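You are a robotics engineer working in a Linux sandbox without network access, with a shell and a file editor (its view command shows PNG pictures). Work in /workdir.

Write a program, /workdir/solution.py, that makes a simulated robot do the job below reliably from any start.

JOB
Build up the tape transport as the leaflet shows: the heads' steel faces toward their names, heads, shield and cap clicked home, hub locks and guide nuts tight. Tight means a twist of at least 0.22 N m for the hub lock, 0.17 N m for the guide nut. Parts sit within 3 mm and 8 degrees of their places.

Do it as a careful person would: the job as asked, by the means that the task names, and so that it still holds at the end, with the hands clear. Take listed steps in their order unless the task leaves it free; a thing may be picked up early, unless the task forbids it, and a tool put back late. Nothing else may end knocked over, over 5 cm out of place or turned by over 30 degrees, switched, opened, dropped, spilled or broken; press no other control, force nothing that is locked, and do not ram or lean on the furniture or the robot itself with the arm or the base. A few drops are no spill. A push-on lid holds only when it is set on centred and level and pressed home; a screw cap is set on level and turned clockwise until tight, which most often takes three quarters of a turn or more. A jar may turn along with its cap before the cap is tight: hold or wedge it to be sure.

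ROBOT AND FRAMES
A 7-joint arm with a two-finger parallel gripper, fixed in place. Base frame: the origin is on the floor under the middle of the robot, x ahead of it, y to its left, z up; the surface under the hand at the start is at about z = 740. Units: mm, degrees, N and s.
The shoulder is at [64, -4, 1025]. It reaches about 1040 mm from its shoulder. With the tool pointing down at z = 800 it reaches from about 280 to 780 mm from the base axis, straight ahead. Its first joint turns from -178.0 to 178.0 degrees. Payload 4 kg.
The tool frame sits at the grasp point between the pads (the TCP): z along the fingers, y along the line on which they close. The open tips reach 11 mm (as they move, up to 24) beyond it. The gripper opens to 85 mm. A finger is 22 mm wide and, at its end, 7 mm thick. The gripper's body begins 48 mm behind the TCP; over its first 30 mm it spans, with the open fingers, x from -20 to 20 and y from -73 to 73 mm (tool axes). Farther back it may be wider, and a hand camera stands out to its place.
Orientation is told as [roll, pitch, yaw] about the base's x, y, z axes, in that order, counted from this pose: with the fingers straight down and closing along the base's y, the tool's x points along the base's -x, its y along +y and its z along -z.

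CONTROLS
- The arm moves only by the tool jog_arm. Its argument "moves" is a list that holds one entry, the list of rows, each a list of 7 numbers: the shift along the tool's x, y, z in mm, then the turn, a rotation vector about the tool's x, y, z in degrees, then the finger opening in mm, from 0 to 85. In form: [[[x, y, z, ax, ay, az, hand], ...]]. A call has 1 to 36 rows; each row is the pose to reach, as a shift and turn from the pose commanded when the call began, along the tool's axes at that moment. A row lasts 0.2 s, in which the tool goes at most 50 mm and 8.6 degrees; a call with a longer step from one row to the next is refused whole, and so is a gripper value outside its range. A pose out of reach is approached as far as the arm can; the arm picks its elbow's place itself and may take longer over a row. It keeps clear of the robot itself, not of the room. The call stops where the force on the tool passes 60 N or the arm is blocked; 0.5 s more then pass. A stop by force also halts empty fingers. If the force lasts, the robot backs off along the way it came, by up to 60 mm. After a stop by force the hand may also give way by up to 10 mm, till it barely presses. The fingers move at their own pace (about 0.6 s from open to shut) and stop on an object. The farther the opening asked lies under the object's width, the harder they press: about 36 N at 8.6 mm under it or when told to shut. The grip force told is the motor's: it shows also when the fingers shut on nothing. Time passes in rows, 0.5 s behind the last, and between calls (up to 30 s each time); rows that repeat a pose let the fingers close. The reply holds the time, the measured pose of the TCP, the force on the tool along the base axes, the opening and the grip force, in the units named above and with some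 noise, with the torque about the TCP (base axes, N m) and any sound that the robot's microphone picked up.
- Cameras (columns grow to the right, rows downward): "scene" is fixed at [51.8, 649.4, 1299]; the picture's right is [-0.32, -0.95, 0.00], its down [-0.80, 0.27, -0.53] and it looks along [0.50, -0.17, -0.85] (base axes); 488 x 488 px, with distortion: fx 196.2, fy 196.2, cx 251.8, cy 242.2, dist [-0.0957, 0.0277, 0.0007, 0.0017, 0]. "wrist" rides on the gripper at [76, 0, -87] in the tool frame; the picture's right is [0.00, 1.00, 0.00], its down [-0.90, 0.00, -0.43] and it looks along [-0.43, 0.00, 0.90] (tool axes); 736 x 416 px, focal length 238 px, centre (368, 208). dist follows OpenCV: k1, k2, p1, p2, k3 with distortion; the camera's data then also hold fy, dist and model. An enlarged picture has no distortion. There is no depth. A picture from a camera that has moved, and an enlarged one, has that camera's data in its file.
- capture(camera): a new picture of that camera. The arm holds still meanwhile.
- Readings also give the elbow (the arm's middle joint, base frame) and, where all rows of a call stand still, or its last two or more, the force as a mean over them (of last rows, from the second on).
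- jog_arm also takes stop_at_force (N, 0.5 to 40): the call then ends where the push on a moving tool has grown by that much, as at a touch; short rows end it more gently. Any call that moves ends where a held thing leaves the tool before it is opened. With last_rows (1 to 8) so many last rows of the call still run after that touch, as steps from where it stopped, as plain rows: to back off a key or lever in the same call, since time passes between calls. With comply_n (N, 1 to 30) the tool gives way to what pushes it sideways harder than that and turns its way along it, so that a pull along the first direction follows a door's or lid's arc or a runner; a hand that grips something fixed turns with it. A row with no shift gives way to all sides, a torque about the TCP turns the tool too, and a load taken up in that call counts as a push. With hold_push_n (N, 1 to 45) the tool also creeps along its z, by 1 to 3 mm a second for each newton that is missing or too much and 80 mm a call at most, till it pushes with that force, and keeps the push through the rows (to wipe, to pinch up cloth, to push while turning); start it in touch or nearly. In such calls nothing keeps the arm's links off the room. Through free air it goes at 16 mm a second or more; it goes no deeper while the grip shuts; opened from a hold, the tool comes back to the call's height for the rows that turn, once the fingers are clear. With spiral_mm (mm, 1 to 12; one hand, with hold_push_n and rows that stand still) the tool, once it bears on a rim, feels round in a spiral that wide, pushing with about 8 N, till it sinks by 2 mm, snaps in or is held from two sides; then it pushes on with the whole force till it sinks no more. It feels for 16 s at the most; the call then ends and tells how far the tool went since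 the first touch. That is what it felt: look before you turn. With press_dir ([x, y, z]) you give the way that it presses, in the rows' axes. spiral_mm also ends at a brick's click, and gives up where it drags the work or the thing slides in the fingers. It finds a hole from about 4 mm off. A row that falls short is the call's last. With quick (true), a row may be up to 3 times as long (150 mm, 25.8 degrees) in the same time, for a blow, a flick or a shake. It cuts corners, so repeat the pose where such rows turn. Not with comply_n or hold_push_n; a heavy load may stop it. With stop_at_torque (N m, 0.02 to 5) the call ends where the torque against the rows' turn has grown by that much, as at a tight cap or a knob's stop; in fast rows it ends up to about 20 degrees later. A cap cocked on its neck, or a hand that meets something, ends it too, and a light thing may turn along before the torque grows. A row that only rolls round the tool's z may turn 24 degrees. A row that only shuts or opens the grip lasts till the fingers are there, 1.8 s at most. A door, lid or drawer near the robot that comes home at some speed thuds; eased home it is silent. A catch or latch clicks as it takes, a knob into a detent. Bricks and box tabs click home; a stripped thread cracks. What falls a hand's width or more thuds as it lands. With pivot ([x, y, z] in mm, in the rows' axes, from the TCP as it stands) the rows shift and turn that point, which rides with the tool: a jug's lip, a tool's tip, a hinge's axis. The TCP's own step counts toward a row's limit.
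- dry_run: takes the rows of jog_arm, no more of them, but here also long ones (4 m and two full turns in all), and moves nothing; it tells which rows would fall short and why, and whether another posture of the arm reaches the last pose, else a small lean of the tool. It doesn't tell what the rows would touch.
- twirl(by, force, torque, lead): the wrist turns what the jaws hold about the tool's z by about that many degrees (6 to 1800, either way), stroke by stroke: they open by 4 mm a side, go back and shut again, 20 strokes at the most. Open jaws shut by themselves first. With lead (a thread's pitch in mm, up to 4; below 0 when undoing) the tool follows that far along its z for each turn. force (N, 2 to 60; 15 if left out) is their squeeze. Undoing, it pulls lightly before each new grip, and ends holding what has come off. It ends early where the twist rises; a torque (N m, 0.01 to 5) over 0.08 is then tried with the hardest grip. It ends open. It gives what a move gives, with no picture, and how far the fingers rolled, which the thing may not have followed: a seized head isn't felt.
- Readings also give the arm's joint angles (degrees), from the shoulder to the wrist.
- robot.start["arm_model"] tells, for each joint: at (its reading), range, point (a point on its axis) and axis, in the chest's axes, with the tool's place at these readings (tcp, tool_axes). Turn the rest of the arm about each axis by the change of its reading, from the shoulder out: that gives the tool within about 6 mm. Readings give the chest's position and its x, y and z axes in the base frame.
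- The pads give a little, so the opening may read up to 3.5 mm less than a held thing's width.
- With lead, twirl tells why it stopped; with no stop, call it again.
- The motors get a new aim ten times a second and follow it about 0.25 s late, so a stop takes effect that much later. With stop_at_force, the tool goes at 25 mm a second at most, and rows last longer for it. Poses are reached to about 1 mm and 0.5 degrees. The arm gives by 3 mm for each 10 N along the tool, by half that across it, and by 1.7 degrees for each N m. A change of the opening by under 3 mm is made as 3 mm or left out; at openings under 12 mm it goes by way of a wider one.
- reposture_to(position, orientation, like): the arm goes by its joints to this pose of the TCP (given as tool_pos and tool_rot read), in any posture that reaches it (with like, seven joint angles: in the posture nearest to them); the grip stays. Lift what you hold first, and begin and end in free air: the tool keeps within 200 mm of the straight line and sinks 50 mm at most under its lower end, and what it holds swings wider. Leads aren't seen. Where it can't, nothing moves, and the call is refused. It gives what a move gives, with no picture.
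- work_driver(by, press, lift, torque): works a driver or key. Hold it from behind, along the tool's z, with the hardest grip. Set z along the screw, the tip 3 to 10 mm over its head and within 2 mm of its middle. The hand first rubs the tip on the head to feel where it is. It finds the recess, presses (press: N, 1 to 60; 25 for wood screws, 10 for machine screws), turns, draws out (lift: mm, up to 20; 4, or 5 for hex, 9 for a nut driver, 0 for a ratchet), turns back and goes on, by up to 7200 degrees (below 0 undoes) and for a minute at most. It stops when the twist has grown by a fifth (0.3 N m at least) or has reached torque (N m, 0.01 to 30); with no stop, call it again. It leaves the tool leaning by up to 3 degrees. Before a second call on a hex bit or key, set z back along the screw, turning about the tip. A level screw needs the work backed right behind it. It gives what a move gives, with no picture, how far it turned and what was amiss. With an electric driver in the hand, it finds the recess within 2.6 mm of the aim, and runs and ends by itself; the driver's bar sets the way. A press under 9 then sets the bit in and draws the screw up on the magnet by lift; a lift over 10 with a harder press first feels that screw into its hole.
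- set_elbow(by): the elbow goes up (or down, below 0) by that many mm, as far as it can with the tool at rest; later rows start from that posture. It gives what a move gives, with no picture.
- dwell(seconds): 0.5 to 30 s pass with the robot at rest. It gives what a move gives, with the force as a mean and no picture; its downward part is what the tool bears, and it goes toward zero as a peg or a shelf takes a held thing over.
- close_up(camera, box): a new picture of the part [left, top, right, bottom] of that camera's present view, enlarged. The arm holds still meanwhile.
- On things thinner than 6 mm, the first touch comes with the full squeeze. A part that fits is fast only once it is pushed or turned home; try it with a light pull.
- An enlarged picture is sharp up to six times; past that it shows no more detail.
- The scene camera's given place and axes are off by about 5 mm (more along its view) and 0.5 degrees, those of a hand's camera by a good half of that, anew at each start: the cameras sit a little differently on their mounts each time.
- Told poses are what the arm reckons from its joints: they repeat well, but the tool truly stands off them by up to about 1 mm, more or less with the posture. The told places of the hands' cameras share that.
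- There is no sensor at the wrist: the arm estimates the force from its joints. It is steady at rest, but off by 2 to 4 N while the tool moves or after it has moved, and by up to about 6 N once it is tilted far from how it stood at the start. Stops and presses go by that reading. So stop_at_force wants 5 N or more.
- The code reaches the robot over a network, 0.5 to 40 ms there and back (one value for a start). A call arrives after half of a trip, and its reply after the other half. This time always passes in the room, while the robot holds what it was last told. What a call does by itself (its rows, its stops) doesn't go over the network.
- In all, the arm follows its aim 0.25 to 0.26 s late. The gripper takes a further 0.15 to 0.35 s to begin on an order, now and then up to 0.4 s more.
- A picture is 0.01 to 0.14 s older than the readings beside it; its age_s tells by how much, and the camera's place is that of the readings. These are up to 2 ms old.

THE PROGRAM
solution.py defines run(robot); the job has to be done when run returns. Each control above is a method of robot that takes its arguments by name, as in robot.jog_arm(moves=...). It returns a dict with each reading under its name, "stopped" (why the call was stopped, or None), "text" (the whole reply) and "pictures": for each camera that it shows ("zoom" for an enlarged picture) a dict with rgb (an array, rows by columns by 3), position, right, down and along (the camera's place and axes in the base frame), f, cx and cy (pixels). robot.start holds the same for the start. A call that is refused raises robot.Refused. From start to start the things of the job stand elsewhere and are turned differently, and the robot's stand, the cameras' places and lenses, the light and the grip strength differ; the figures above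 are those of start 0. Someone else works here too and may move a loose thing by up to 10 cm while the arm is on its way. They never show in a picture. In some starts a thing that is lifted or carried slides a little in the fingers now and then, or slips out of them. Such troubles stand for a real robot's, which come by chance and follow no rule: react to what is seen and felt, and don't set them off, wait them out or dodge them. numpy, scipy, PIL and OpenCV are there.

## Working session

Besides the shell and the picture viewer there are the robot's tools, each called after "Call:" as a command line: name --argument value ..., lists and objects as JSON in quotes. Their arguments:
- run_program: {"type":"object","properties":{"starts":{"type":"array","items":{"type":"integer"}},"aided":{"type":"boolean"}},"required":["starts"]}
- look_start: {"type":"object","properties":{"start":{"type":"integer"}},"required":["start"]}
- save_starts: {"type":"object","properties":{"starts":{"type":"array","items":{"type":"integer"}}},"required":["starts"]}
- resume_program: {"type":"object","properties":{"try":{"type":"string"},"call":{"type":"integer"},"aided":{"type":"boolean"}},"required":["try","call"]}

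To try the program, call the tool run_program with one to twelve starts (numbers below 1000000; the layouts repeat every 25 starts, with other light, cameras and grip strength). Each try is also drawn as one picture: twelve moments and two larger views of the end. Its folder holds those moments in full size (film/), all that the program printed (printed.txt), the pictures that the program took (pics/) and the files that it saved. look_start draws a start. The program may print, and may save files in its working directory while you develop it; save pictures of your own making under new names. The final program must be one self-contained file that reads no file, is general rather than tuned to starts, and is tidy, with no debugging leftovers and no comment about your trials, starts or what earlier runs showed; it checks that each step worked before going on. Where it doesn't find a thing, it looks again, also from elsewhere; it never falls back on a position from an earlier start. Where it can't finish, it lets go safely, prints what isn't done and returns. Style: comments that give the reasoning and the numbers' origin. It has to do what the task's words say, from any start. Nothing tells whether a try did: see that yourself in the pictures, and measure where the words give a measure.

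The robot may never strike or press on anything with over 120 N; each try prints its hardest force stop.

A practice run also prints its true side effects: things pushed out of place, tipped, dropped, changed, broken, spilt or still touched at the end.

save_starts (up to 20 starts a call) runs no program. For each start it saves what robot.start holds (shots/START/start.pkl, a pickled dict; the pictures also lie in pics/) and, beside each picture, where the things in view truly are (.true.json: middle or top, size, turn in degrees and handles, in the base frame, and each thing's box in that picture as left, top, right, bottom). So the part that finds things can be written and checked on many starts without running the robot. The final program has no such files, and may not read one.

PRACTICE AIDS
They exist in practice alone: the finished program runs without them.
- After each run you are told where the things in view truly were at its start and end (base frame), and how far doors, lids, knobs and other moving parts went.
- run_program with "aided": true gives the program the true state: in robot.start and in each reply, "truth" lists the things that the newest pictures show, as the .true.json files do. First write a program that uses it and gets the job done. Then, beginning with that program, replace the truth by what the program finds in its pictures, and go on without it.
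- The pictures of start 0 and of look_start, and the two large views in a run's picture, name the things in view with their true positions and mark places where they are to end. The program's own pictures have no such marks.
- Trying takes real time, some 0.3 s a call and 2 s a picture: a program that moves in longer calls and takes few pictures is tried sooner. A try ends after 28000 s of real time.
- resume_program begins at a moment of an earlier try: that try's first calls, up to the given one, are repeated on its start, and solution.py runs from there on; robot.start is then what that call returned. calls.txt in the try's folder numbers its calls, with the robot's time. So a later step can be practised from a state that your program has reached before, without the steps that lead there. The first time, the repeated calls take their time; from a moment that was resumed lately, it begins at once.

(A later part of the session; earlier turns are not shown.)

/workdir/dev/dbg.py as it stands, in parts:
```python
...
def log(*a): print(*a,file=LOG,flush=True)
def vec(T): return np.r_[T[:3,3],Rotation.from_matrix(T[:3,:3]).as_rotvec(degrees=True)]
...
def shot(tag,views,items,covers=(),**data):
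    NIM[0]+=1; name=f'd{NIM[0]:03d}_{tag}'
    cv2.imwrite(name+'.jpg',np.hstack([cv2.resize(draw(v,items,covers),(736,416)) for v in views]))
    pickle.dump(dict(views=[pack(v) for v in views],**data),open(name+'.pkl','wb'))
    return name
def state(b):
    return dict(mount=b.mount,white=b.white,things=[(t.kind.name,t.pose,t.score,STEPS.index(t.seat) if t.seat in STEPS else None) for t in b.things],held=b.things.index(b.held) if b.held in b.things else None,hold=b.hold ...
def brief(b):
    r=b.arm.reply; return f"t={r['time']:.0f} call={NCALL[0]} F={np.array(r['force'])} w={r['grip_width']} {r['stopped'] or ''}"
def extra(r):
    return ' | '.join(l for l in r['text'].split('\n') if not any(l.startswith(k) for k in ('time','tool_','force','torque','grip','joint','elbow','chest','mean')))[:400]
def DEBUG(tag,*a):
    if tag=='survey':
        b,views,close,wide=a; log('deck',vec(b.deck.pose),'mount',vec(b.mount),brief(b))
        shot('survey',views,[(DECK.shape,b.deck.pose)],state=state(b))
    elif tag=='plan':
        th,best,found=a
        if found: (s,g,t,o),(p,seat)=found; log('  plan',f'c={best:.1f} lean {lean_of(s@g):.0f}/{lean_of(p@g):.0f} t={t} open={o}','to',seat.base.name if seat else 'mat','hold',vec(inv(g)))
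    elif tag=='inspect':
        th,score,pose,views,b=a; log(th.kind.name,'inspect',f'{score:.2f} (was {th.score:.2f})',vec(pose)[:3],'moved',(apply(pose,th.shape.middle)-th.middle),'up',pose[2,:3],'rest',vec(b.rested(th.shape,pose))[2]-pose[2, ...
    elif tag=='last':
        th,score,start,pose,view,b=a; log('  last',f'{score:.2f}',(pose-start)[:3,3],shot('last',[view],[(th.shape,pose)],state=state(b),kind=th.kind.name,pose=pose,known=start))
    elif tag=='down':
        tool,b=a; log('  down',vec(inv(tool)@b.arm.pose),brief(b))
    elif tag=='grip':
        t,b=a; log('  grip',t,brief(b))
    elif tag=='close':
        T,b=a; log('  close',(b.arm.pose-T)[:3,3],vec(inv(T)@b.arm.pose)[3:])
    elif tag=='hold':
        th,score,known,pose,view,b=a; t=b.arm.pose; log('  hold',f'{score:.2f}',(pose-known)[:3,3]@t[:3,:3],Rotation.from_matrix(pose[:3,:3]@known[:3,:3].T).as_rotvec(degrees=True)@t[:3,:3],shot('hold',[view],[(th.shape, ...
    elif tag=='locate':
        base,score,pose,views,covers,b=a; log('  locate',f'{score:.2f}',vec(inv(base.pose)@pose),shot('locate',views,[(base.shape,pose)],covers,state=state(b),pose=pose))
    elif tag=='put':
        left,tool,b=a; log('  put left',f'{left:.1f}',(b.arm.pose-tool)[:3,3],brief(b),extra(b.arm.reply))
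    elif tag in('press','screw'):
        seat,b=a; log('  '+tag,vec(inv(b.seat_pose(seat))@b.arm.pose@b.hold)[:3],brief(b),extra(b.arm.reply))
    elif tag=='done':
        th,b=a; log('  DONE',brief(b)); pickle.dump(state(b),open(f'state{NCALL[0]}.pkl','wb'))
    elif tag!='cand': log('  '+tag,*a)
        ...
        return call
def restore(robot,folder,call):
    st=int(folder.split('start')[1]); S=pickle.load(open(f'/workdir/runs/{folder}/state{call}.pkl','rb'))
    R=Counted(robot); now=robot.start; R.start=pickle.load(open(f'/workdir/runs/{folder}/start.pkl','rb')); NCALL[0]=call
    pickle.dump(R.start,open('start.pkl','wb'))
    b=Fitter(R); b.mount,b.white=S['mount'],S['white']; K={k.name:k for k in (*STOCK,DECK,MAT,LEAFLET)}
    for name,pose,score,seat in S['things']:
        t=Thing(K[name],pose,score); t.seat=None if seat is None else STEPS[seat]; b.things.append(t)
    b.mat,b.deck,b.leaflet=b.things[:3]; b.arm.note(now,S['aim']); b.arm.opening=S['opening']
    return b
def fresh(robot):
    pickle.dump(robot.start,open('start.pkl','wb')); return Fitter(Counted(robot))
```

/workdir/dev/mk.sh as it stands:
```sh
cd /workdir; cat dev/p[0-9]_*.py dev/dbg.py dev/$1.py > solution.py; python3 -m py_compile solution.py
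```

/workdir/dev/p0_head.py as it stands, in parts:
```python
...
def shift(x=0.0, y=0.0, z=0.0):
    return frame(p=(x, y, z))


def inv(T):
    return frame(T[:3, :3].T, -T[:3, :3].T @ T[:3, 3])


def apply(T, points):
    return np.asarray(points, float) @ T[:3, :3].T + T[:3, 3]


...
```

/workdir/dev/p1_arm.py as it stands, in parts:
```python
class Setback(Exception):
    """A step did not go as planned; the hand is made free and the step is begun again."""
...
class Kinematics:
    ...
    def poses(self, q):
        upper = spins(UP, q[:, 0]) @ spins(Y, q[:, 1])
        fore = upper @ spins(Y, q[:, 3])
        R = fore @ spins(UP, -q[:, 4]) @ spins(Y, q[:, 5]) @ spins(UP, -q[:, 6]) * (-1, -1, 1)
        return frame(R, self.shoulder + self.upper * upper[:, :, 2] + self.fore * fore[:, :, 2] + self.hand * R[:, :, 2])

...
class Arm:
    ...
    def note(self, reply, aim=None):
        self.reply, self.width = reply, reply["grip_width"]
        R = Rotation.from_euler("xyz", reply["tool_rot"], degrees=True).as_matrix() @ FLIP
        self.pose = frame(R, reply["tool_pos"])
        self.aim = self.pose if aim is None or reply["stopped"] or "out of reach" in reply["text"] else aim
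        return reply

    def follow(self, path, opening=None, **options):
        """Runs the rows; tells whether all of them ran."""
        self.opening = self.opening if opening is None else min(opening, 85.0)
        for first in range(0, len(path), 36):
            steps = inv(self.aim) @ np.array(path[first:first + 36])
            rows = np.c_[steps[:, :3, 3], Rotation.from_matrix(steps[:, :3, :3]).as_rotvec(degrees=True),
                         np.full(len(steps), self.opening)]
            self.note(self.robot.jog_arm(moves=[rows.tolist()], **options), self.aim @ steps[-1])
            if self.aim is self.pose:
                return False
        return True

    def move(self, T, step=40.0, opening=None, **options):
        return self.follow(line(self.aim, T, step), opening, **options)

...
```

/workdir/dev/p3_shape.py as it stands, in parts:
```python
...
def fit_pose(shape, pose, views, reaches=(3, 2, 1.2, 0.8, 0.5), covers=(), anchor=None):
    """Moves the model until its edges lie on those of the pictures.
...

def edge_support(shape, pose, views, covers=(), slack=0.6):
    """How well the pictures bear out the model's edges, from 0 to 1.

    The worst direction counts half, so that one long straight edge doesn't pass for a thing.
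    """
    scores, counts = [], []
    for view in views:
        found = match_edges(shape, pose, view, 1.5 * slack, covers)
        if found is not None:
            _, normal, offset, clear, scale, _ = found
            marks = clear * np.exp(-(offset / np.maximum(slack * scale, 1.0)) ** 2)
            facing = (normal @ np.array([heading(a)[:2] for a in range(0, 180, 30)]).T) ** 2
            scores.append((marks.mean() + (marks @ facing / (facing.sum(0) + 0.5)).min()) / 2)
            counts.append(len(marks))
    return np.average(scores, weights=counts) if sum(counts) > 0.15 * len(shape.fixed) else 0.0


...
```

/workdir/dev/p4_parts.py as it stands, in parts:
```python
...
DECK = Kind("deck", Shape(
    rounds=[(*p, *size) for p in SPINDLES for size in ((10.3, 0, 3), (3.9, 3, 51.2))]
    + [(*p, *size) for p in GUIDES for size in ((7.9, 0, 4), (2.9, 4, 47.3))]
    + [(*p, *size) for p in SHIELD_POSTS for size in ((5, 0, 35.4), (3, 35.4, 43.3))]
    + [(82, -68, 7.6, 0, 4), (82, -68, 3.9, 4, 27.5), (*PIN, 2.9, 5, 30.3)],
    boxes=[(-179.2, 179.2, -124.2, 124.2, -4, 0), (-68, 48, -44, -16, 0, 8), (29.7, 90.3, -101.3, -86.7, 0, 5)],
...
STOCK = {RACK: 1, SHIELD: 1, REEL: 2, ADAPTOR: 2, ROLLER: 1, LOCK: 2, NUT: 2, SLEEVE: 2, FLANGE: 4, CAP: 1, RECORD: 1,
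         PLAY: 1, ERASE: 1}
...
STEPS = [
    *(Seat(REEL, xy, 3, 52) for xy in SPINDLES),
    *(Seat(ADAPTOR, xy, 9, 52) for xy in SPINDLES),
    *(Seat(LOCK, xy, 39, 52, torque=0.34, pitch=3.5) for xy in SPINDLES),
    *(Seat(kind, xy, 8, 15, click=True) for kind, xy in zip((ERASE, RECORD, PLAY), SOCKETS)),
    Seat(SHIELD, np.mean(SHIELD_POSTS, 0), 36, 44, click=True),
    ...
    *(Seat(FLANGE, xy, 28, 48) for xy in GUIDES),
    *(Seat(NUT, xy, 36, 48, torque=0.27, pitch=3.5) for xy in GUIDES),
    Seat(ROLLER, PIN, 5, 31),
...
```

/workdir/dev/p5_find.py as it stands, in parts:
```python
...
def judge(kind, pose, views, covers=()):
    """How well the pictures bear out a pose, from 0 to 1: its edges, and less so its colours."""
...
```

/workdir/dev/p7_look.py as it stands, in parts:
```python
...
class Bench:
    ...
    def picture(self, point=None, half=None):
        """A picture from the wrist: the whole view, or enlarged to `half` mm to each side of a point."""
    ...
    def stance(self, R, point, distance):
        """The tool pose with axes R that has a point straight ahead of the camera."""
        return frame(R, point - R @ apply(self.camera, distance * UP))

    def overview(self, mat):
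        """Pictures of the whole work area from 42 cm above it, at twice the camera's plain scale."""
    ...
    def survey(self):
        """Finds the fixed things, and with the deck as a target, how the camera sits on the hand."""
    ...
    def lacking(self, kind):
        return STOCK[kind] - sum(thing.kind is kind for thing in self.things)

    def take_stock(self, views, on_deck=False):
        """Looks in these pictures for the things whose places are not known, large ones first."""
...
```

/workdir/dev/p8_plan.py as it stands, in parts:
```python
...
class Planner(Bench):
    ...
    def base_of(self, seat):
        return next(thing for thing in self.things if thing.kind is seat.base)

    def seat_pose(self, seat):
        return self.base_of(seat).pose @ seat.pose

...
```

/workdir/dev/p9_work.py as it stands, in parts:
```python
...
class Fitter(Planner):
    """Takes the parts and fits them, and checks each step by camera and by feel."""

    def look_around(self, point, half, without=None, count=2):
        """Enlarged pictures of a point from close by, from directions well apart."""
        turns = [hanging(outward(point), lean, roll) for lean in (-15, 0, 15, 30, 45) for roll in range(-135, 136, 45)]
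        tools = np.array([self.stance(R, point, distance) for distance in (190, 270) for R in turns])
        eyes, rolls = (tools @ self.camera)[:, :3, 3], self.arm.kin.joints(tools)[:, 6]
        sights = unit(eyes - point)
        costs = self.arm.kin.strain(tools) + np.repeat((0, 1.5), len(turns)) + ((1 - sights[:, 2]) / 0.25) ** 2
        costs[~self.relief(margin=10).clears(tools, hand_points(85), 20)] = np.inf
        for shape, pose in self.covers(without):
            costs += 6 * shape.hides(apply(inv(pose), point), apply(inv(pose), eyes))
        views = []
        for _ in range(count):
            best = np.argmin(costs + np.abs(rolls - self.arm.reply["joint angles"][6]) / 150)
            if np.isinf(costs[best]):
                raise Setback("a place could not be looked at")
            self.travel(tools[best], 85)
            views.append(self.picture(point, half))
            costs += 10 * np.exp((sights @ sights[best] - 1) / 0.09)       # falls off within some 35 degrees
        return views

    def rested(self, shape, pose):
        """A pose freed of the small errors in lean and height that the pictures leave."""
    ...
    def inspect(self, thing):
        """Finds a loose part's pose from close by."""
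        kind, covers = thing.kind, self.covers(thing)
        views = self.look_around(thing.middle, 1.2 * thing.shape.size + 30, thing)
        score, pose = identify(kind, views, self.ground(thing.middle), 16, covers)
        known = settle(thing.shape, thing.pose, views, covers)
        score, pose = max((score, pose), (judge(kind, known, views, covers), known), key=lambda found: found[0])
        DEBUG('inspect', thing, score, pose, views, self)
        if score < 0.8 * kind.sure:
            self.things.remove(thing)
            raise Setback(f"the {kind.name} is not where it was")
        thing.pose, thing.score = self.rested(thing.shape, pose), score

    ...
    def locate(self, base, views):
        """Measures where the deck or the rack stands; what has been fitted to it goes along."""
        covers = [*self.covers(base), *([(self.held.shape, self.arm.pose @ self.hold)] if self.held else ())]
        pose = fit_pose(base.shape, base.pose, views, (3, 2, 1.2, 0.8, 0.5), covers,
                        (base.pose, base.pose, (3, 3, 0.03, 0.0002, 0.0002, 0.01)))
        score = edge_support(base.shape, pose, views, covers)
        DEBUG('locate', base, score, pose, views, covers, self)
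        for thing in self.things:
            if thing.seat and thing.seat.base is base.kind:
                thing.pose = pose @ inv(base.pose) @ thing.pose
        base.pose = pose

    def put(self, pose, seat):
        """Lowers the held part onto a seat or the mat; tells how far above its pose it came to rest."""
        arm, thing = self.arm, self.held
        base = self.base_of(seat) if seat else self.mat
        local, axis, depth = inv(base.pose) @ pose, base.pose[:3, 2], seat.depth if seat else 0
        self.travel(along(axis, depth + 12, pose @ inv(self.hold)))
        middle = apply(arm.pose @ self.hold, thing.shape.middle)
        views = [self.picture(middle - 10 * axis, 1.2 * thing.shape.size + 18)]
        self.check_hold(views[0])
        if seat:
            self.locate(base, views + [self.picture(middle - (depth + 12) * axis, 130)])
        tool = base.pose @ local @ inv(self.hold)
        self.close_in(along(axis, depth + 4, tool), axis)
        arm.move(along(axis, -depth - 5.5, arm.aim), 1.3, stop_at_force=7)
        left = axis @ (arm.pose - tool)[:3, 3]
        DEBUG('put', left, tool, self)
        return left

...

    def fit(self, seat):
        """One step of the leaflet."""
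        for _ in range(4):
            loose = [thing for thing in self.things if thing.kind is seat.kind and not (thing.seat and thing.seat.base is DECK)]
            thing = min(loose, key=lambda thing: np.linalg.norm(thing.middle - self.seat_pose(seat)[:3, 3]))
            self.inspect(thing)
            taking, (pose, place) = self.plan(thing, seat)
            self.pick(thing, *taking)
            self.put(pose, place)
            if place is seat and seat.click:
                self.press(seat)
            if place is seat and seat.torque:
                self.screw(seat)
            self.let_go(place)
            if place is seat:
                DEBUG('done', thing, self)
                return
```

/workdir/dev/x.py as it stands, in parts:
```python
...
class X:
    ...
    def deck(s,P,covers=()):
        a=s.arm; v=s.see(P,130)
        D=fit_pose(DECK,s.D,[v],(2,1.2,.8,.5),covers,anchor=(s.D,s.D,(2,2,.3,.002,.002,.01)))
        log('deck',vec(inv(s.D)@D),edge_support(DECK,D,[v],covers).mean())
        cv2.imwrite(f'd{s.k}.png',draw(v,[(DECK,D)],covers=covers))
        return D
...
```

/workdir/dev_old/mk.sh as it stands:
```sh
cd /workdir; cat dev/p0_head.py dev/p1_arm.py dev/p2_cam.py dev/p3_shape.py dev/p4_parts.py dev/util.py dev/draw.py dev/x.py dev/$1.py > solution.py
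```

```bash
cd /workdir; python3 - <<'E'
p='/workdir/dev/p1_arm.py'; s=open(p).read()
s=s.replace('''        for first in range(0, len(path), 36):
            steps = inv(self.aim) @ np.array(path[first:first + 36])
''','''        for poses in np.split(np.array(path), range(36, len(path), 36)):
            steps = inv(self.aim) @ poses
''').replace("**options), self.aim @ steps[-1])","**options), poses[-1])")
open(p,'w').write(s)
import pickle,numpy as np
S=pickle.load(open('runs/022_start13/d011_last.pkl','rb'))['state']; R=S['aim'][:3,:3]; print(np.abs(R.T@R-np.eye(3)).max())
E
sh dev/mk.sh e6
```

```text
0.00808567520861736
```

Call:
run_program --starts '[13]'

```text
start 13: the program ran to its end; ended at 373 s after 139 calls; force stops 0; side effects: none; picture: runs/023_start13/film.png
truly, at the start (base frame, mm): transport deck middle [520.0, 366.0, 794.0], turned -42.0 degrees; reel table middle [382.0, 587.0, 758.0], turned -45.0 degrees; hub adaptor middle [308.0, 688.0, 763.0], turned -102.0 degrees; guide flange middle [307.0, 467.0, 752.0], turned -150.0 degrees; guide flange middle [272.0, 579.0, 752.0], turned -71.0 degrees; guide sleeve middle [133.0, 598.0, 756.0], turned 152.0 degrees; reel table middle [794.0, 265.0, 758.0], turned 43.0 degrees; hub adaptor middle [825.0, 144.0, 763.0], turned -45.0 degrees; guide flange middle [657.0, 127.0, 752.0], turned -174.0 degrees; guide flange middle [914.0, 63.0, 744.0], turned 56.0 degrees; guide sleeve middle [891.0, 178.0, 752.0], turned 137.0 degrees; pinch roller middle [761.0, -24.0, 755.0], turned -178.0 degrees; hub lock middle [113.0, 553.0, 756.0], turned -58.0 degrees; guide nut middle [199.0, 647.0, 754.0], turned -165.0 degrees; hub lock middle [736.0, 177.0, 756.0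], turned -15.0 degrees; guide nut middle [822.0, -40.0, 746.0], turned -16.0 degrees
truly, at the end (base frame, mm): transport deck middle [520.0, 366.0, 794.0], turned -42.0 degrees; reel table middle [491.0, 482.0, 801.0], turned -57.0 degrees; hub adaptor middle [491.0, 482.0, 812.0], turned -129.0 degrees; guide flange middle [307.0, 467.0, 752.0], turned -150.0 degrees; guide flange middle [272.0, 579.0, 752.0], turned -71.0 degrees; guide sleeve middle [133.0, 598.0, 756.0], turned 152.0 degrees; reel table middle [639.0, 348.0, 801.0], turned 46.0 degrees; hub adaptor middle [639.0, 348.0, 812.0], turned -28.0 degrees; guide flange middle [657.0, 127.0, 752.0], turned -174.0 degrees; pinch roller middle [761.0, -24.0, 754.0], turned -178.0 degrees; hub lock middle [490.0, 482.0, 835.0], turned -112.0 degrees; guide nut middle [199.0, 647.0, 754.0], turned -165.0 degrees; hub lock middle [739.0, 182.0, 756.0], turned -12.0 degrees; guide nut middle [822.0, -40.0, 746.0], turned -16.0 degrees; black erase head middle [255.0, 522.0, 758.0], turned 153.0 degrees; red record head middle [228.0, 355.0, 752.0], turned -150.0 degrees
```

```bash
cd /workdir; d=$(ls -d runs/* | tail -1); echo $d; tail -n +21 $d/log.txt | cut -c1-240
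```

```text
runs/023_start13
  put left 0.1 [-0.36  0.7   0.15] t=150 call=68 F=[-1.8  2.8  2.1] w=31.2  
  DONE t=154 call=70 F=[ 0.7  1.7 -0.8] w=39.6 
hub adaptor inspect 0.57 (was 0.59) [307.29 687.28 747.9 ] moved [-1.23  0.02 -0.08] up [0.   0.01 1.  ] rest 0.3105410025591482 d010_inspect t=160 call=74 F=[ 1.2  3.9 -1.7] w=85.2 
  plan c=0.5 lean 8/7 t=50 open=65 to deck hold [ -2.61   0.    32.12   0.   172.5    0.  ]
  last 0.54 [ 0.21 -0.2  -0.01] d011_last
  down [ 0.21  0.29 -0.6   0.09  0.    0.1 ] t=169 call=78 F=[-0.1  0.   0.5] w=65.3 
  grip 50 t=170 call=79 F=[-0.5  0.6 -0.5] w=49.9 
  hold 0.50 [ 1.22 -0.22 -0.01] [-0.    1.31 -0.  ] d012_hold t=174 call=82 F=[-0.2  0.6 -0.3] w=49.9 
  locate 0.65 [-0.11  0.09  0.    0.    0.   -0.03] d013_locate
  close [-0.36  0.18  0.24] [-0.12  0.2   0.17]
  put left 0.3 [-0.46  0.29  0.34] t=188 call=89 F=[-0.8  0.6  3.8] w=49.9  
  DONE t=192 call=91 F=[-0.9  1.  -0.6] w=58.3 
hub adaptor inspect 0.53 (was 0.58) [825.03 143.38 747.54] moved [ 0.01  0.03 -0.41] up [0.01 0.01 1.  ] rest 0.6674540309602435 d014_inspect t=199 call=95 F=[1.2 0.4 0.7] w=85.2 
  plan c=1.0 lean 15/15 t=50 open=65 to deck hold [ -5.18   0.    31.61   0.   165.     0.  ]
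  last 0.49 [ 0.31 -0.41 -0.  ] d015_last
  down [-0.24  0.12  0.12 -0.05  0.1  -0.19] t=208 call=99 F=[-0.2  1.1  0.8] w=65.3 
  grip 50 t=209 call=100 F=[-0.2  1.7  0.2] w=49.9 
  hold 0.52 [ 0.31 -0.33  0.01] [-0.01  0.96 -0.01] d016_hold t=213 call=103 F=[-0.2  0.7  0.7] w=49.9 
  locate 0.00 [ 0.04  0.17  0.    0.   -0.    0.01] d017_locate
  close [ 0.31 -0.36  0.44] [-0.01  0.24  0.18]
  put left 0.2 [-0.79  0.36  0.24] t=227 call=110 F=[-2.6  1.6  3.5] w=49.9  
  DONE t=230 call=112 F=[-0.2  1.1 -1.3] w=58.3 
hub lock inspect 0.84 (was 0.65) [113.26 551.99 747.72] moved [ 2.7  -1.85 -3.02] up [0.01 0.02 1.  ] rest 0.48276302758631573 d018_inspect t=237 call=116 F=[ 1.6  4.2 -1.3] w=85.2 
  plan c=0.5 lean 0/0 t=32 open=47 to deck hold [  0.    0.   26.8   0.  180.    0. ]
  last 0.78 [-0.03  0.16  0.  ] d019_last
  down [-0.01  0.34  0.31 -0.1   0.1  -0.1 ] t=245 call=120 F=[-0.2  1.3  0.7] w=47.3 
  grip 32 t=247 call=121 F=[-0.5  1.6  0.4] w=30.7 
  hold 0.78 [ 0.33 -0.25  0.01] [-0.01 -1.16 -0.  ] d020_hold t=252 call=124 F=[-0.1  0.3  0.9] w=30.7 
  locate 0.63 [-0.13 -0.39  0.03 -0.    0.    0.  ] d021_locate
  close [ 0.18 -0.12 -0.08] [ 0.29 -0.17  0.09]
  put left 3.9 [-0.59  0.42  3.92] t=259 call=129 F=[-0.7  0.   0.5] w=30.5 stopped in row 15: the force on the tool changed by as much as was asked; the commanded pose now lies on the row's line, as far along as the tool got stopped in row
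  screw [-0.23  0.34  0.61] t=324 call=130 F=[-0.3  0.   0.7] w=45.6  fingers rolled: 890.0 | strokes: 6
  screw [-0.44  1.58 -0.27] t=360 call=131 F=[-0.5 -1.   0.5] w=45.6 the twist at the wrist rose to the torque asked for fingers rolled: 192.0 | strokes: 4 | stopped: the twist at the wrist rose to the torque asked for
  DONE t=363 call=133 F=[-0.7  0.4 -1.9] w=38.4 
hub lock inspect 0.85 (was 0.59) [735.78 176.94 747.66] moved [-0.54  0.72 -1.53] up [0.01 0.01 1.  ] rest 0.5421531685508398 d022_inspect t=369 call=137 F=[ 2.   0.1 -0.5] w=84.7 
  plan c=0.8 lean 0/0 t=32 open=47 to deck hold [  0.    0.   26.8   0.  180.    0. ]
  last 0.12 [-0.57  1.25 -0.  ] d023_last
SETBACK the hub lock has moved t=373 call=139 F=[-0.7  1.2  1.4] w=46.8  
```

```bash
cd /workdir; d=runs/023_start13; python3 - <<'E'
import cv2,numpy as np
d='runs/023_start13/'
r=[cv2.imread(d+f) for f in ('d022_inspect.jpg','d021_locate.jpg','d017_locate.jpg')]
r.append(np.hstack([cv2.imread(d+'d023_last.jpg'),cv2.imread(d+'d020_hold.jpg')]))
cv2.imwrite('view/a.png',cv2.resize(np.vstack(r),None,fx=0.85,fy=0.85,interpolation=cv2.INTER_AREA))
E
sed -n 128,134p $d/calls.txt | cut -c1-300; ls $d | tail -8; cat dev/e3.py | head -60
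```

```text
128 255.4 s jog_arm
129 259.2 s jog_arm
130 323.7 s twirl
131 360.2 s twirl
132 361.4 s jog_arm
133 362.9 s jog_arm
134 366.5 s jog_arm
printed.txt
solution.py
start.pkl
state112.pkl
state133.pkl
state49.pkl
state70.pkl
state91.pkl
def run(robot):
    x=X(robot); a=x.arm
    x.say('start'); log(a.reply['joint angles'],a.kin.joints(a.pose[None]))
    T=frame(Rotation.from_rotvec([-20.64,-88.11,-22.07],degrees=True).as_matrix(),[97.14,655.84,758.16])
    al=55; s,c=math.sin(math.radians(al)),math.cos(math.radians(al))
    z=np.array([-c,0,-s]); xx=np.array([s,0,-c]); g=frame(np.c_[xx,np.cross(z,xx),z],[0.5,-1,9])@shift(z=-reach_of(24))
    G=frame((T@g)[:3,:3],[*(T@g)[:2,3],900]); log(G)
    path=a.line(a.aim,G); log(np.c_[a.kin.joints(np.array(path))])
    log(robot.dry_run(moves=[a.rows(path,38)])['text'])
    for P in path:
        a.follow([P]); log(a.reply['joint angles'],apart(a.pose,P))
        if apart(a.pose,P)[0]>3: x.say('short'); break
```

View /workdir/view/a.png

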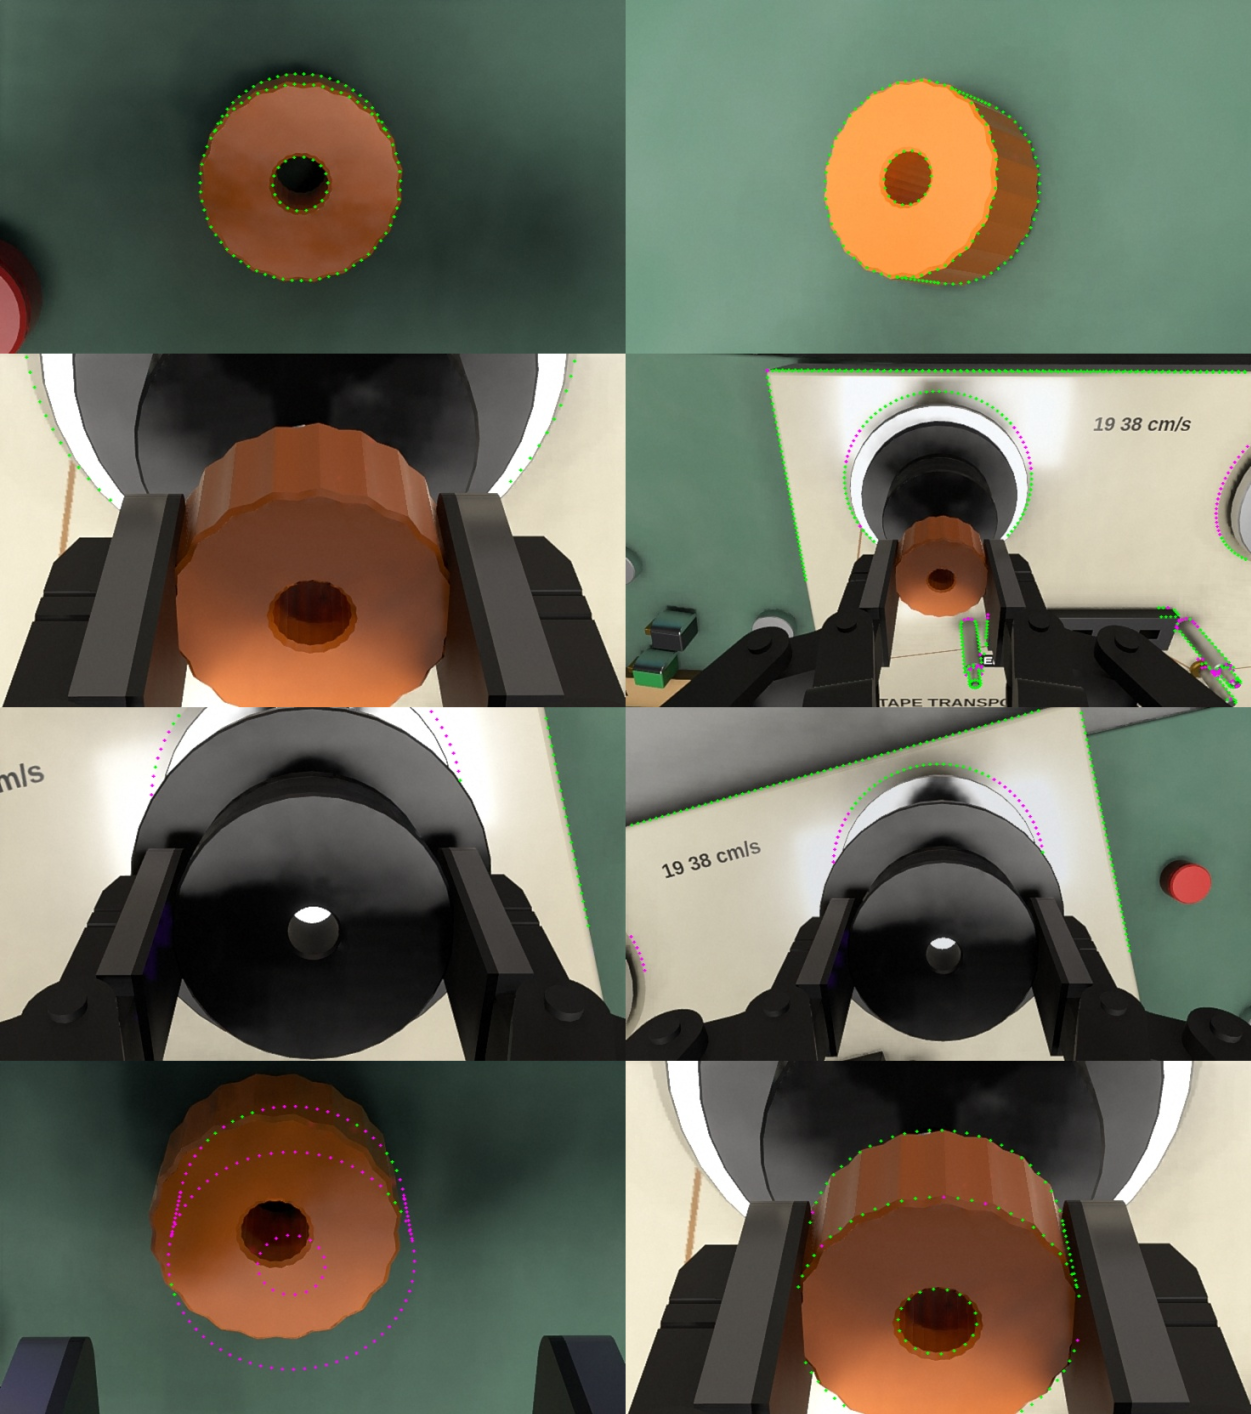

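```bash
cd /workdir; python3 - <<'E'
p='/workdir/dev/p9_work.py'; s=open(p).read()
s=s.replace('''    def fit(self, seat):
        """One step of the leaflet."""
        for _ in range(4):
            loose = [thing for thing in self.things if thing.kind is seat.kind and not (thing.seat and thing.seat.base is DECK)]
            thing = min(loose, key=lambda thing: np.linalg.norm(thing.middle - self.seat_pose(seat)[:3, 3]))
''','''    def loose(self):
        return [thing for thing in self.things if thing.kind.grips and not (thing.seat and thing.seat.base is DECK)]

    def search(self, kind):
        """Looks for missing things: around where one was last seen, then all over the table and the deck."""
        if self.missed is not None:
            place, self.missed = self.missed, None
            self.take_stock(self.look_around(place, 170, distance=290))
        if self.lacking(kind):
            views, _ = self.overview(self.mat.pose)
            self.things = [thing for thing in self.things if thing not in self.loose()]
            self.take_stock(views)
            self.take_stock(views, on_deck=True)
        DEBUG('search', kind.name, self.lacking(kind))

    def choose(self, seat):
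        if self.lacking(seat.kind):
            self.search(seat.kind)
        parts = [thing for thing in self.loose() if thing.kind is seat.kind]
        if not parts:
            raise Setback(f"no {seat.kind.name} was found")
        return min(parts, key=lambda thing: np.linalg.norm(thing.middle - self.seat_pose(seat)[:3, 3]))

    def verify(self, thing, seat):
        """How far above its seat the camera finds a part."""
        home, covers = self.seat_pose(seat), self.covers(thing)
        views = self.look_around(thing.middle, 1.2 * thing.shape.size + 30, thing)
        self.locate(self.base_of(seat), views)
        home = self.seat_pose(seat)
        found = []
        for height in np.arange(0, seat.depth + 3, 3):
            guess = home @ shift(z=height)
            pose = fit_pose(thing.shape, guess, views, (2, 1.2, 0.7), covers, (guess, guess, (0.3, 0.3, 1, 0.02, 0.02, 0.02)))
            found.append((judge(thing.kind, pose, views, covers), pose))
        score, pose = max(found, key=lambda item: item[0])
        DEBUG('verify', thing, score, home, pose, views, self, [round(s, 2) for s, _ in found])

    def recover(self):
        arm = self.arm
        if self.held:
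            raise RuntimeError
        arm.move(shift(z=50) @ arm.aim, 10)

    def fit(self, seat):
        """One step of the leaflet."""
        for _ in range(4):
            thing = self.choose(seat)
''')
s=s.replace('''                DEBUG('done', thing, self)''','''                self.verify(thing, seat)
                DEBUG('done', thing, self)''')
s=s.replace('''without=None, count=2):''','''without=None, count=2, distance=190):''').replace('''self.stance(R, point, distance) for distance in (190, 270) for R''','''self.stance(R, point, distance + more) for more in (0, 80) for R''')
s=s.replace('''            self.things.remove(thing)
''','''            self.things.remove(thing)
            self.missed = thing.middle
''')
s=s.replace('''by camera and by feel."""
''','''by camera and by feel."""

    missed = None          # where a thing was last looked for in vain
''')
s=s.replace("(depth + 12) * axis, 130)","(depth + 12) * axis, 190)")
s=s.replace("score = edge_support(base.shape, pose, views, covers)","score = edge_support(base.shape, pose, views, covers, least=0.03)")
open(p,'w').write(s)
p='/workdir/dev/p3_shape.py'; s=open(p).read()
s=s.replace("covers=(), slack=0.6):","covers=(), slack=0.6, least=0.15):").replace("> 0.15 * len(shape.fixed)","> least * len(shape.fixed)")
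open(p,'w').write(s)
p='/workdir/dev/p4_parts.py'; s=open(p).read()
s=s.replace("torque=0.34, pitch=3.5","torque=0.34, pitch=1.25").replace("torque=0.27, pitch=3.5","torque=0.27, pitch=1.0")
open(p,'w').write(s)
p='/workdir/dev/dbg.py'; s=open(p).read()
s=s.replace("    elif tag=='done':","""    elif tag=='verify':
        th,score,home,pose,views,b,all=a; log('  verify',f'{score:.2f}',vec(inv(home)@pose),np.array(all),shot('verify',views,[(th.shape,pose)],b.covers(th),state=state(b),kind=th.kind.name,pose=pose,known=home))
    elif tag=='done':""")
s=s.replace("def extra(r):\n    return ' | '.join(","def extra(r):\n    return ' | '.join(").replace("'chest','mean')","'chest','mean','stopped')")
s=s.replace("""{r['stopped'] or ''}\"""","""{(r['stopped'] or '')[:75]}\"""")
s=s.replace("vec(b.rested(th.shape,pose))[2]-pose[2,3]","round(vec(b.rested(th.shape,pose))[2]-pose[2,3],1)")
open(p,'w').write(s)
E
cat > dev/e6.py <<'E'
def run(robot):
    if 'pictures' in robot.start and 'arm_model' in robot.start:
        b=fresh(robot); b.take_stock(b.survey()); log('lacking',{k.name:b.lacking(k) for k in STOCK if b.lacking(k)})
    else: b=restore(robot,*open('/workdir/dev/resume.txt').read().split())
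    for seat in STEPS:
        if any(t.seat is seat for t in b.things): continue
        for _ in range(4):
            try: b.fit(seat); break
            except Setback as e:
                log('SETBACK',e,brief(b),extra(b.arm.reply))
                if b.held: return
                b.recover()
        else: return
E
sed -i 's/def restore(robot,folder,call):/def restore(robot,folder,call):\n    call=int(call)/' dev/dbg.py
echo "023_start13 133" > dev/resume.txt; sh dev/mk.sh e6
```

```text
(no output)
```

Call:
resume_program --try "runs/023_start13" --call 133

```text
start 13: the program crashed; ended at 363 s after 0 calls; force stops 0; side effects: none; picture: runs/024_start13/film.png
truly, at the start (base frame, mm): transport deck middle [520.0, 366.0, 794.0], turned -42.0 degrees; reel table middle [382.0, 587.0, 758.0], turned -45.0 degrees; hub adaptor middle [308.0, 688.0, 763.0], turned -102.0 degrees; guide flange middle [307.0, 467.0, 752.0], turned -150.0 degrees; guide flange middle [272.0, 579.0, 752.0], turned -71.0 degrees; guide sleeve middle [133.0, 598.0, 756.0], turned 152.0 degrees; reel table middle [794.0, 265.0, 758.0], turned 43.0 degrees; hub adaptor middle [825.0, 144.0, 763.0], turned -45.0 degrees; guide flange middle [657.0, 127.0, 752.0], turned -174.0 degrees; guide flange middle [914.0, 63.0, 744.0], turned 56.0 degrees; guide sleeve middle [891.0, 178.0, 752.0], turned 137.0 degrees; pinch roller middle [761.0, -24.0, 755.0], turned -178.0 degrees; hub lock middle [113.0, 553.0, 756.0], turned -58.0 degrees; guide nut middle [199.0, 647.0, 754.0], turned -165.0 degrees; hub lock middle [736.0, 177.0, 756.0], turned -15.0 degrees; guide nut middle [822.0, -40.0, 746.0], turned -16.0 degrees
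truly, at the end (base frame, mm): transport deck middle [520.0, 366.0, 794.0], turned -42.0 degrees; reel table middle [491.0, 482.0, 801.0], turned -57.0 degrees; hub adaptor middle [491.0, 482.0, 812.0], turned -129.0 degrees; guide flange middle [307.0, 467.0, 752.0], turned -150.0 degrees; guide flange middle [272.0, 579.0, 752.0], turned -71.0 degrees; guide sleeve middle [133.0, 598.0, 756.0], turned 152.0 degrees; reel table middle [639.0, 348.0, 801.0], turned 46.0 degrees; hub adaptor middle [639.0, 348.0, 812.0], turned -28.0 degrees; guide flange middle [657.0, 127.0, 752.0], turned -174.0 degrees; guide flange middle [914.0, 63.0, 744.0], turned 56.0 degrees; pinch roller middle [761.0, -24.0, 754.0], turned -178.0 degrees; hub lock middle [490.0, 482.0, 835.0], turned -112.0 degrees; guide nut middle [199.0, 647.0, 754.0], turned -165.0 degrees; hub lock middle [736.0, 177.0, 756.0], turned -15.0 degrees; black erase head middle [255.0, 522.0, 758.0], turned 153.0 degrees; red record head middle [228.0, 355.0, 752.0], turned -150.0 degrees
Traceback (most recent call last):
  File "solution.py", line 1602, in run
    b=fresh(robot); b.take_stock(b.survey()); log('lacking',{k.name:b.lacking(k) for k in STOCK if b.lacking(k)})
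  File "solution.py", line 1599, in fresh
    pickle.dump(robot.start,open('start.pkl','wb')); return Fitter(Counted(robot))
                                                            ~~~~~~^^^^^^^^^^^^^^^^
  File "solution.py", line 1008, in __init__
    self.lens = View(robot.start["pictures"]["wrist"])
                     ~~~~~~~~~~~~~~~~~~~~~~~^^^^^^^^^
KeyError: 'wrist'
```

```bash
cd /workdir; d=$(ls -d runs/* | tail -1); echo $d; cat $d/log.txt | cut -c1-200
```

```text
runs/024_start13
```

```bash
cd /workdir; sed -i "s/if 'pictures' in robot.start and 'arm_model' in robot.start:/if robot.start['time']<1:/" dev/e6.py; sh dev/mk.sh e6
```

```text
(no output)
```

Call:
resume_program --try "runs/023_start13" --call 133

```text
start 13: the program ran to its end; ended at 561 s after 55 calls; force stops 0; side effects: none; picture: runs/025_start13/film.png
truly, at the start (base frame, mm): transport deck middle [520.0, 366.0, 794.0], turned -42.0 degrees; reel table middle [382.0, 587.0, 758.0], turned -45.0 degrees; hub adaptor middle [308.0, 688.0, 763.0], turned -102.0 degrees; guide flange middle [307.0, 467.0, 752.0], turned -150.0 degrees; guide flange middle [272.0, 579.0, 752.0], turned -71.0 degrees; guide sleeve middle [133.0, 598.0, 756.0], turned 152.0 degrees; reel table middle [794.0, 265.0, 758.0], turned 43.0 degrees; hub adaptor middle [825.0, 144.0, 763.0], turned -45.0 degrees; guide flange middle [657.0, 127.0, 752.0], turned -174.0 degrees; guide flange middle [914.0, 63.0, 744.0], turned 56.0 degrees; guide sleeve middle [891.0, 178.0, 752.0], turned 137.0 degrees; pinch roller middle [761.0, -24.0, 755.0], turned -178.0 degrees; hub lock middle [113.0, 553.0, 756.0], turned -58.0 degrees; guide nut middle [199.0, 647.0, 754.0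], turned -165.0 degrees; hub lock middle [736.0, 177.0, 756.0], turned -15.0 degrees; guide nut middle [822.0, -40.0, 746.0], turned -16.0 degrees
truly, at the end (base frame, mm): transport deck middle [520.0, 366.0, 794.0], turned -42.0 degrees; reel table middle [491.0, 482.0, 801.0], turned -57.0 degrees; hub adaptor middle [491.0, 482.0, 812.0], turned -129.0 degrees; guide flange middle [307.0, 467.0, 752.0], turned -150.0 degrees; guide flange middle [272.0, 579.0, 752.0], turned -71.0 degrees; guide sleeve middle [133.0, 598.0, 756.0], turned 152.0 degrees; reel table middle [639.0, 348.0, 801.0], turned 46.0 degrees; hub adaptor middle [639.0, 348.0, 812.0], turned -28.0 degrees; guide flange middle [914.0, 63.0, 744.0], turned 56.0 degrees; hub lock middle [490.0, 482.0, 835.0], turned -112.0 degrees; guide nut middle [199.0, 647.0, 754.0], turned -165.0 degrees; hub lock middle [639.0, 348.0, 835.0], turned -8.0 degrees; black erase head middle [264.0, 509.0, 758.0], turned -120.0 degrees; red record head middle [228.0, 355.0, 752.0], turned -149.0 degrees; green play head middle [208.0, 510.0, 758.0], turned 151.0 degrees; head shield middle [619.0, 46.0, 754.0], turned -45.0 degrees
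```

```bash
cd /workdir; d=$(ls -d runs/* | tail -1); echo $d; cat $d/log.txt | cut -c1-200
```

```text
runs/025_start13
hub lock inspect 0.85 (was 0.59) [735.86 177.06 747.76] moved [-0.35  0.74 -1.44] up [-0.    0.02  1.  ] rest 0.5 d001_inspect t=369 call=137 F=[1.8 0.9 0.5] w=84.7 
  plan c=0.8 lean 0/0 t=32 open=47 to deck hold [  0.    0.   26.8   0.  180.    0. ]
  last 0.21 [0.7  2.17 0.  ] d002_last
SETBACK the hub lock has moved t=374 call=139 F=[-1.3  0.4  0.9] w=46.8  
hub lock inspect 0.23 (was 0.85) [738.53 180.06 747.52] moved [ 2.49  3.35 -0.69] up [ 0.02 -0.02  1.  ] rest 0.7 d003_inspect t=380 call=144 F=[ 1.6  1.7 -0.4] w=84.7 
SETBACK the hub lock is not where it was t=380 call=144 F=[ 1.6  1.7 -0.4] w=84.7  
  search hub lock 0
hub lock inspect 0.86 (was 0.75) [754.78 121.15 747.33] moved [ 0.    0.14 -1.01] up [0.01 0.   1.  ] rest 0.9 d004_inspect t=397 call=153 F=[ 1.1  1.2 -0.1] w=84.7 
  plan c=1.0 lean 0/0 t=32 open=47 to deck hold [  0.    0.   26.8   0.  180.    0. ]
  last 0.82 [ 0.65  1.27 -0.  ] d005_last
  down [-0.23  0.06  0.3   0.   -0.    0.31] t=405 call=157 F=[-0.7  0.6  1.9] w=46.8 
  grip 32 t=406 call=158 F=[ 0.2 -0.1  1.6] w=31.7 
  hold 0.76 [-0.03 -0.23  0.01] [-0.   -0.82 -0.  ] d006_hold t=411 call=161 F=[-0.2  0.3  0.2] w=31.7 
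  locate 0.61 [-0.06  0.25  0.04  0.   -0.01 -0.03] d007_locate
  close [ 0.02 -0.06 -0.37] [ 0.05 -0.15  0.16]
  put left 3.9 [-0.64  0.78  3.93] t=420 call=167 F=[-0.6  1.5  1.5] w=31.7 stopped in row 15: the force on the tool changed by as much as was asked; t 
  screw [-0.09  1.05  0.75] t=483 call=168 F=[ 0.6 -0.4  0.2] w=47.5  fingers rolled: 890.0 | strokes: 6
  screw [-0.93 -0.67  0.34] t=520 call=169 F=[-0.6  0.8  0.2] w=47.5 the twist at the wrist rose to the torque asked for fingers rolled: 192.0 | strokes: 4
  locate 0.40 [-2.66  2.5  -0.   -0.    0.   -1.2 ] d008_locate
  verify 0.86 [ 1.23 -0.96 -0.32  0.18  0.07 -0.  ] [0.86 0.86 0.8  0.29 0.27 0.29] d009_verify
  DONE t=529 call=175 F=[ 0.6  0.9 -0.2] w=85.2 
erase head inspect 0.55 (was 0.39) [250.16 526.39 758.44] moved [ 0.03  0.3  -0.23] up [ 1.   -0.02  0.02] rest -0.5 d010_inspect t=539 call=179 F=[ 0.4  1.3 -1.2] w=85.2 
  plan c=7.4 lean 45/45 t=24 open=39 to deck hold [  7.78  -1.    30.95 166.3   -0.   -68.88]
  last 0.31 [-0.19  0.34  0.  ] d011_last
  down [ 0.62  0.38 -0.1  -0.05 -0.1   0.05] t=556 call=185 F=[ 0.7  0.  -1.2] w=39.6 
  grip 24 t=558 call=186 F=[ 0.7 -0.1 -1.2] w=23.5 
SETBACK the hand met something on its way t=561 call=188 F=[ 0.8  1.1 -3.2] w=14.4 stopped in row 4: the held thing left the tool; the commanded pose is now t 
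```

```bash
cd /workdir; python3 - <<'E'
import cv2,numpy as np,glob
d='runs/025_start13/'
r=[cv2.imread(d+f) for f in ('d003_inspect.jpg','d010_inspect.jpg')]
f=sorted(glob.glob(d+'film/*')); print(f)
r.append(np.hstack([cv2.imread(d+'d011_last.jpg'),cv2.resize(cv2.imread(f[-1]),(736,416))]))
cv2.imwrite('view/a.png',cv2.resize(np.vstack(r),None,fx=0.85,fy=0.85,interpolation=cv2.INTER_AREA))
E
tail -5 runs/025_start13/calls.txt
```

```text
['runs/025_start13/film/00_361s.png', 'runs/025_start13/film/01_382s.png', 'runs/025_start13/film/02_382s.png', 'runs/025_start13/film/03_403s.png', 'runs/025_start13/film/04_403s.png', 'runs/025_start13/film/05_483s.png', 'runs/025_start13/film/06_483s.png', 'runs/025_start13/film/07_520s.png', 'runs/025_start13/film/08_520s.png', 'runs/025_start13/film/09_549s.png', 'runs/025_start13/film/10_549s.png', 'runs/025_start13/film/11_561s.png']
184 554.4 s jog_arm
185 556.5 s jog_arm
186 557.6 s jog_arm
187 559.2 s jog_arm
188 560.8 s jog_arm
```

View /workdir/view/a.png

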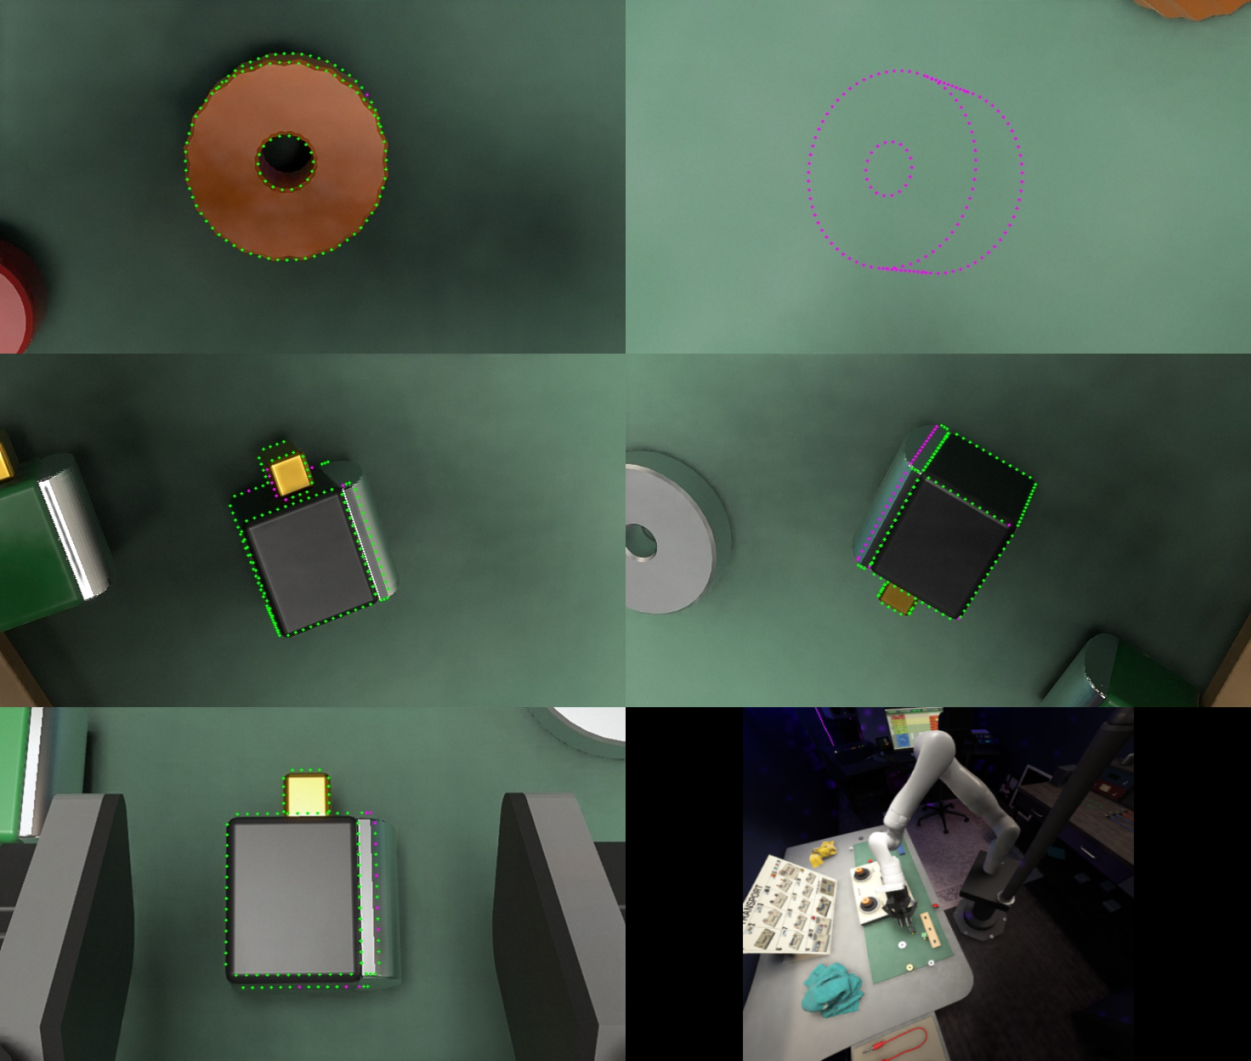

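```bash
cd /workdir; cat > dev/e7.py <<'E'
def revive(robot,folder,name,call):
    S=pickle.load(open(f'/workdir/runs/{folder}/{name}.pkl','rb'))['state']; S['aim']=None
    pickle.dump(S,open(f'/workdir/runs/{folder}/state{call}.pkl','wb')); b=restore(robot,folder,call); return b
def run(robot):
    b=revive(robot,'025_start13','d011_last',186); a=b.arm; a.opening=15
    ims=[]
    def pic(t):
        v=b.picture(apply(a.pose,(0,0,22)),30); ims.append(v.rgb[:,:,::-1].copy()); cv2.putText(ims[-1],f'{t} w={a.width}',(5,20),0,0.7,(0,255,255),2); log(t,brief(b),a.reply['gripper_force'])
    pic('grip')
    for k in range(3):
        a.move(shift(z=8)@a.aim,6); pic(f'up{k}')
    a.note(robot.dwell(seconds=3),a.aim); pic('wait')
    a.move(shift(z=40)@a.aim,20); pic('up40')
    a.move(shift(z=40)@a.aim,20); pic('up40')
    a.note(robot.dwell(seconds=5),a.aim); pic('wait')
    cv2.imwrite('/workdir/view/a.png',cv2.resize(np.vstack([np.hstack(ims[i:i+2]) for i in range(0,8,2)]),None,fx=.7,fy=.7))
E
sh dev/mk.sh e7
```

```text
(no output)
```

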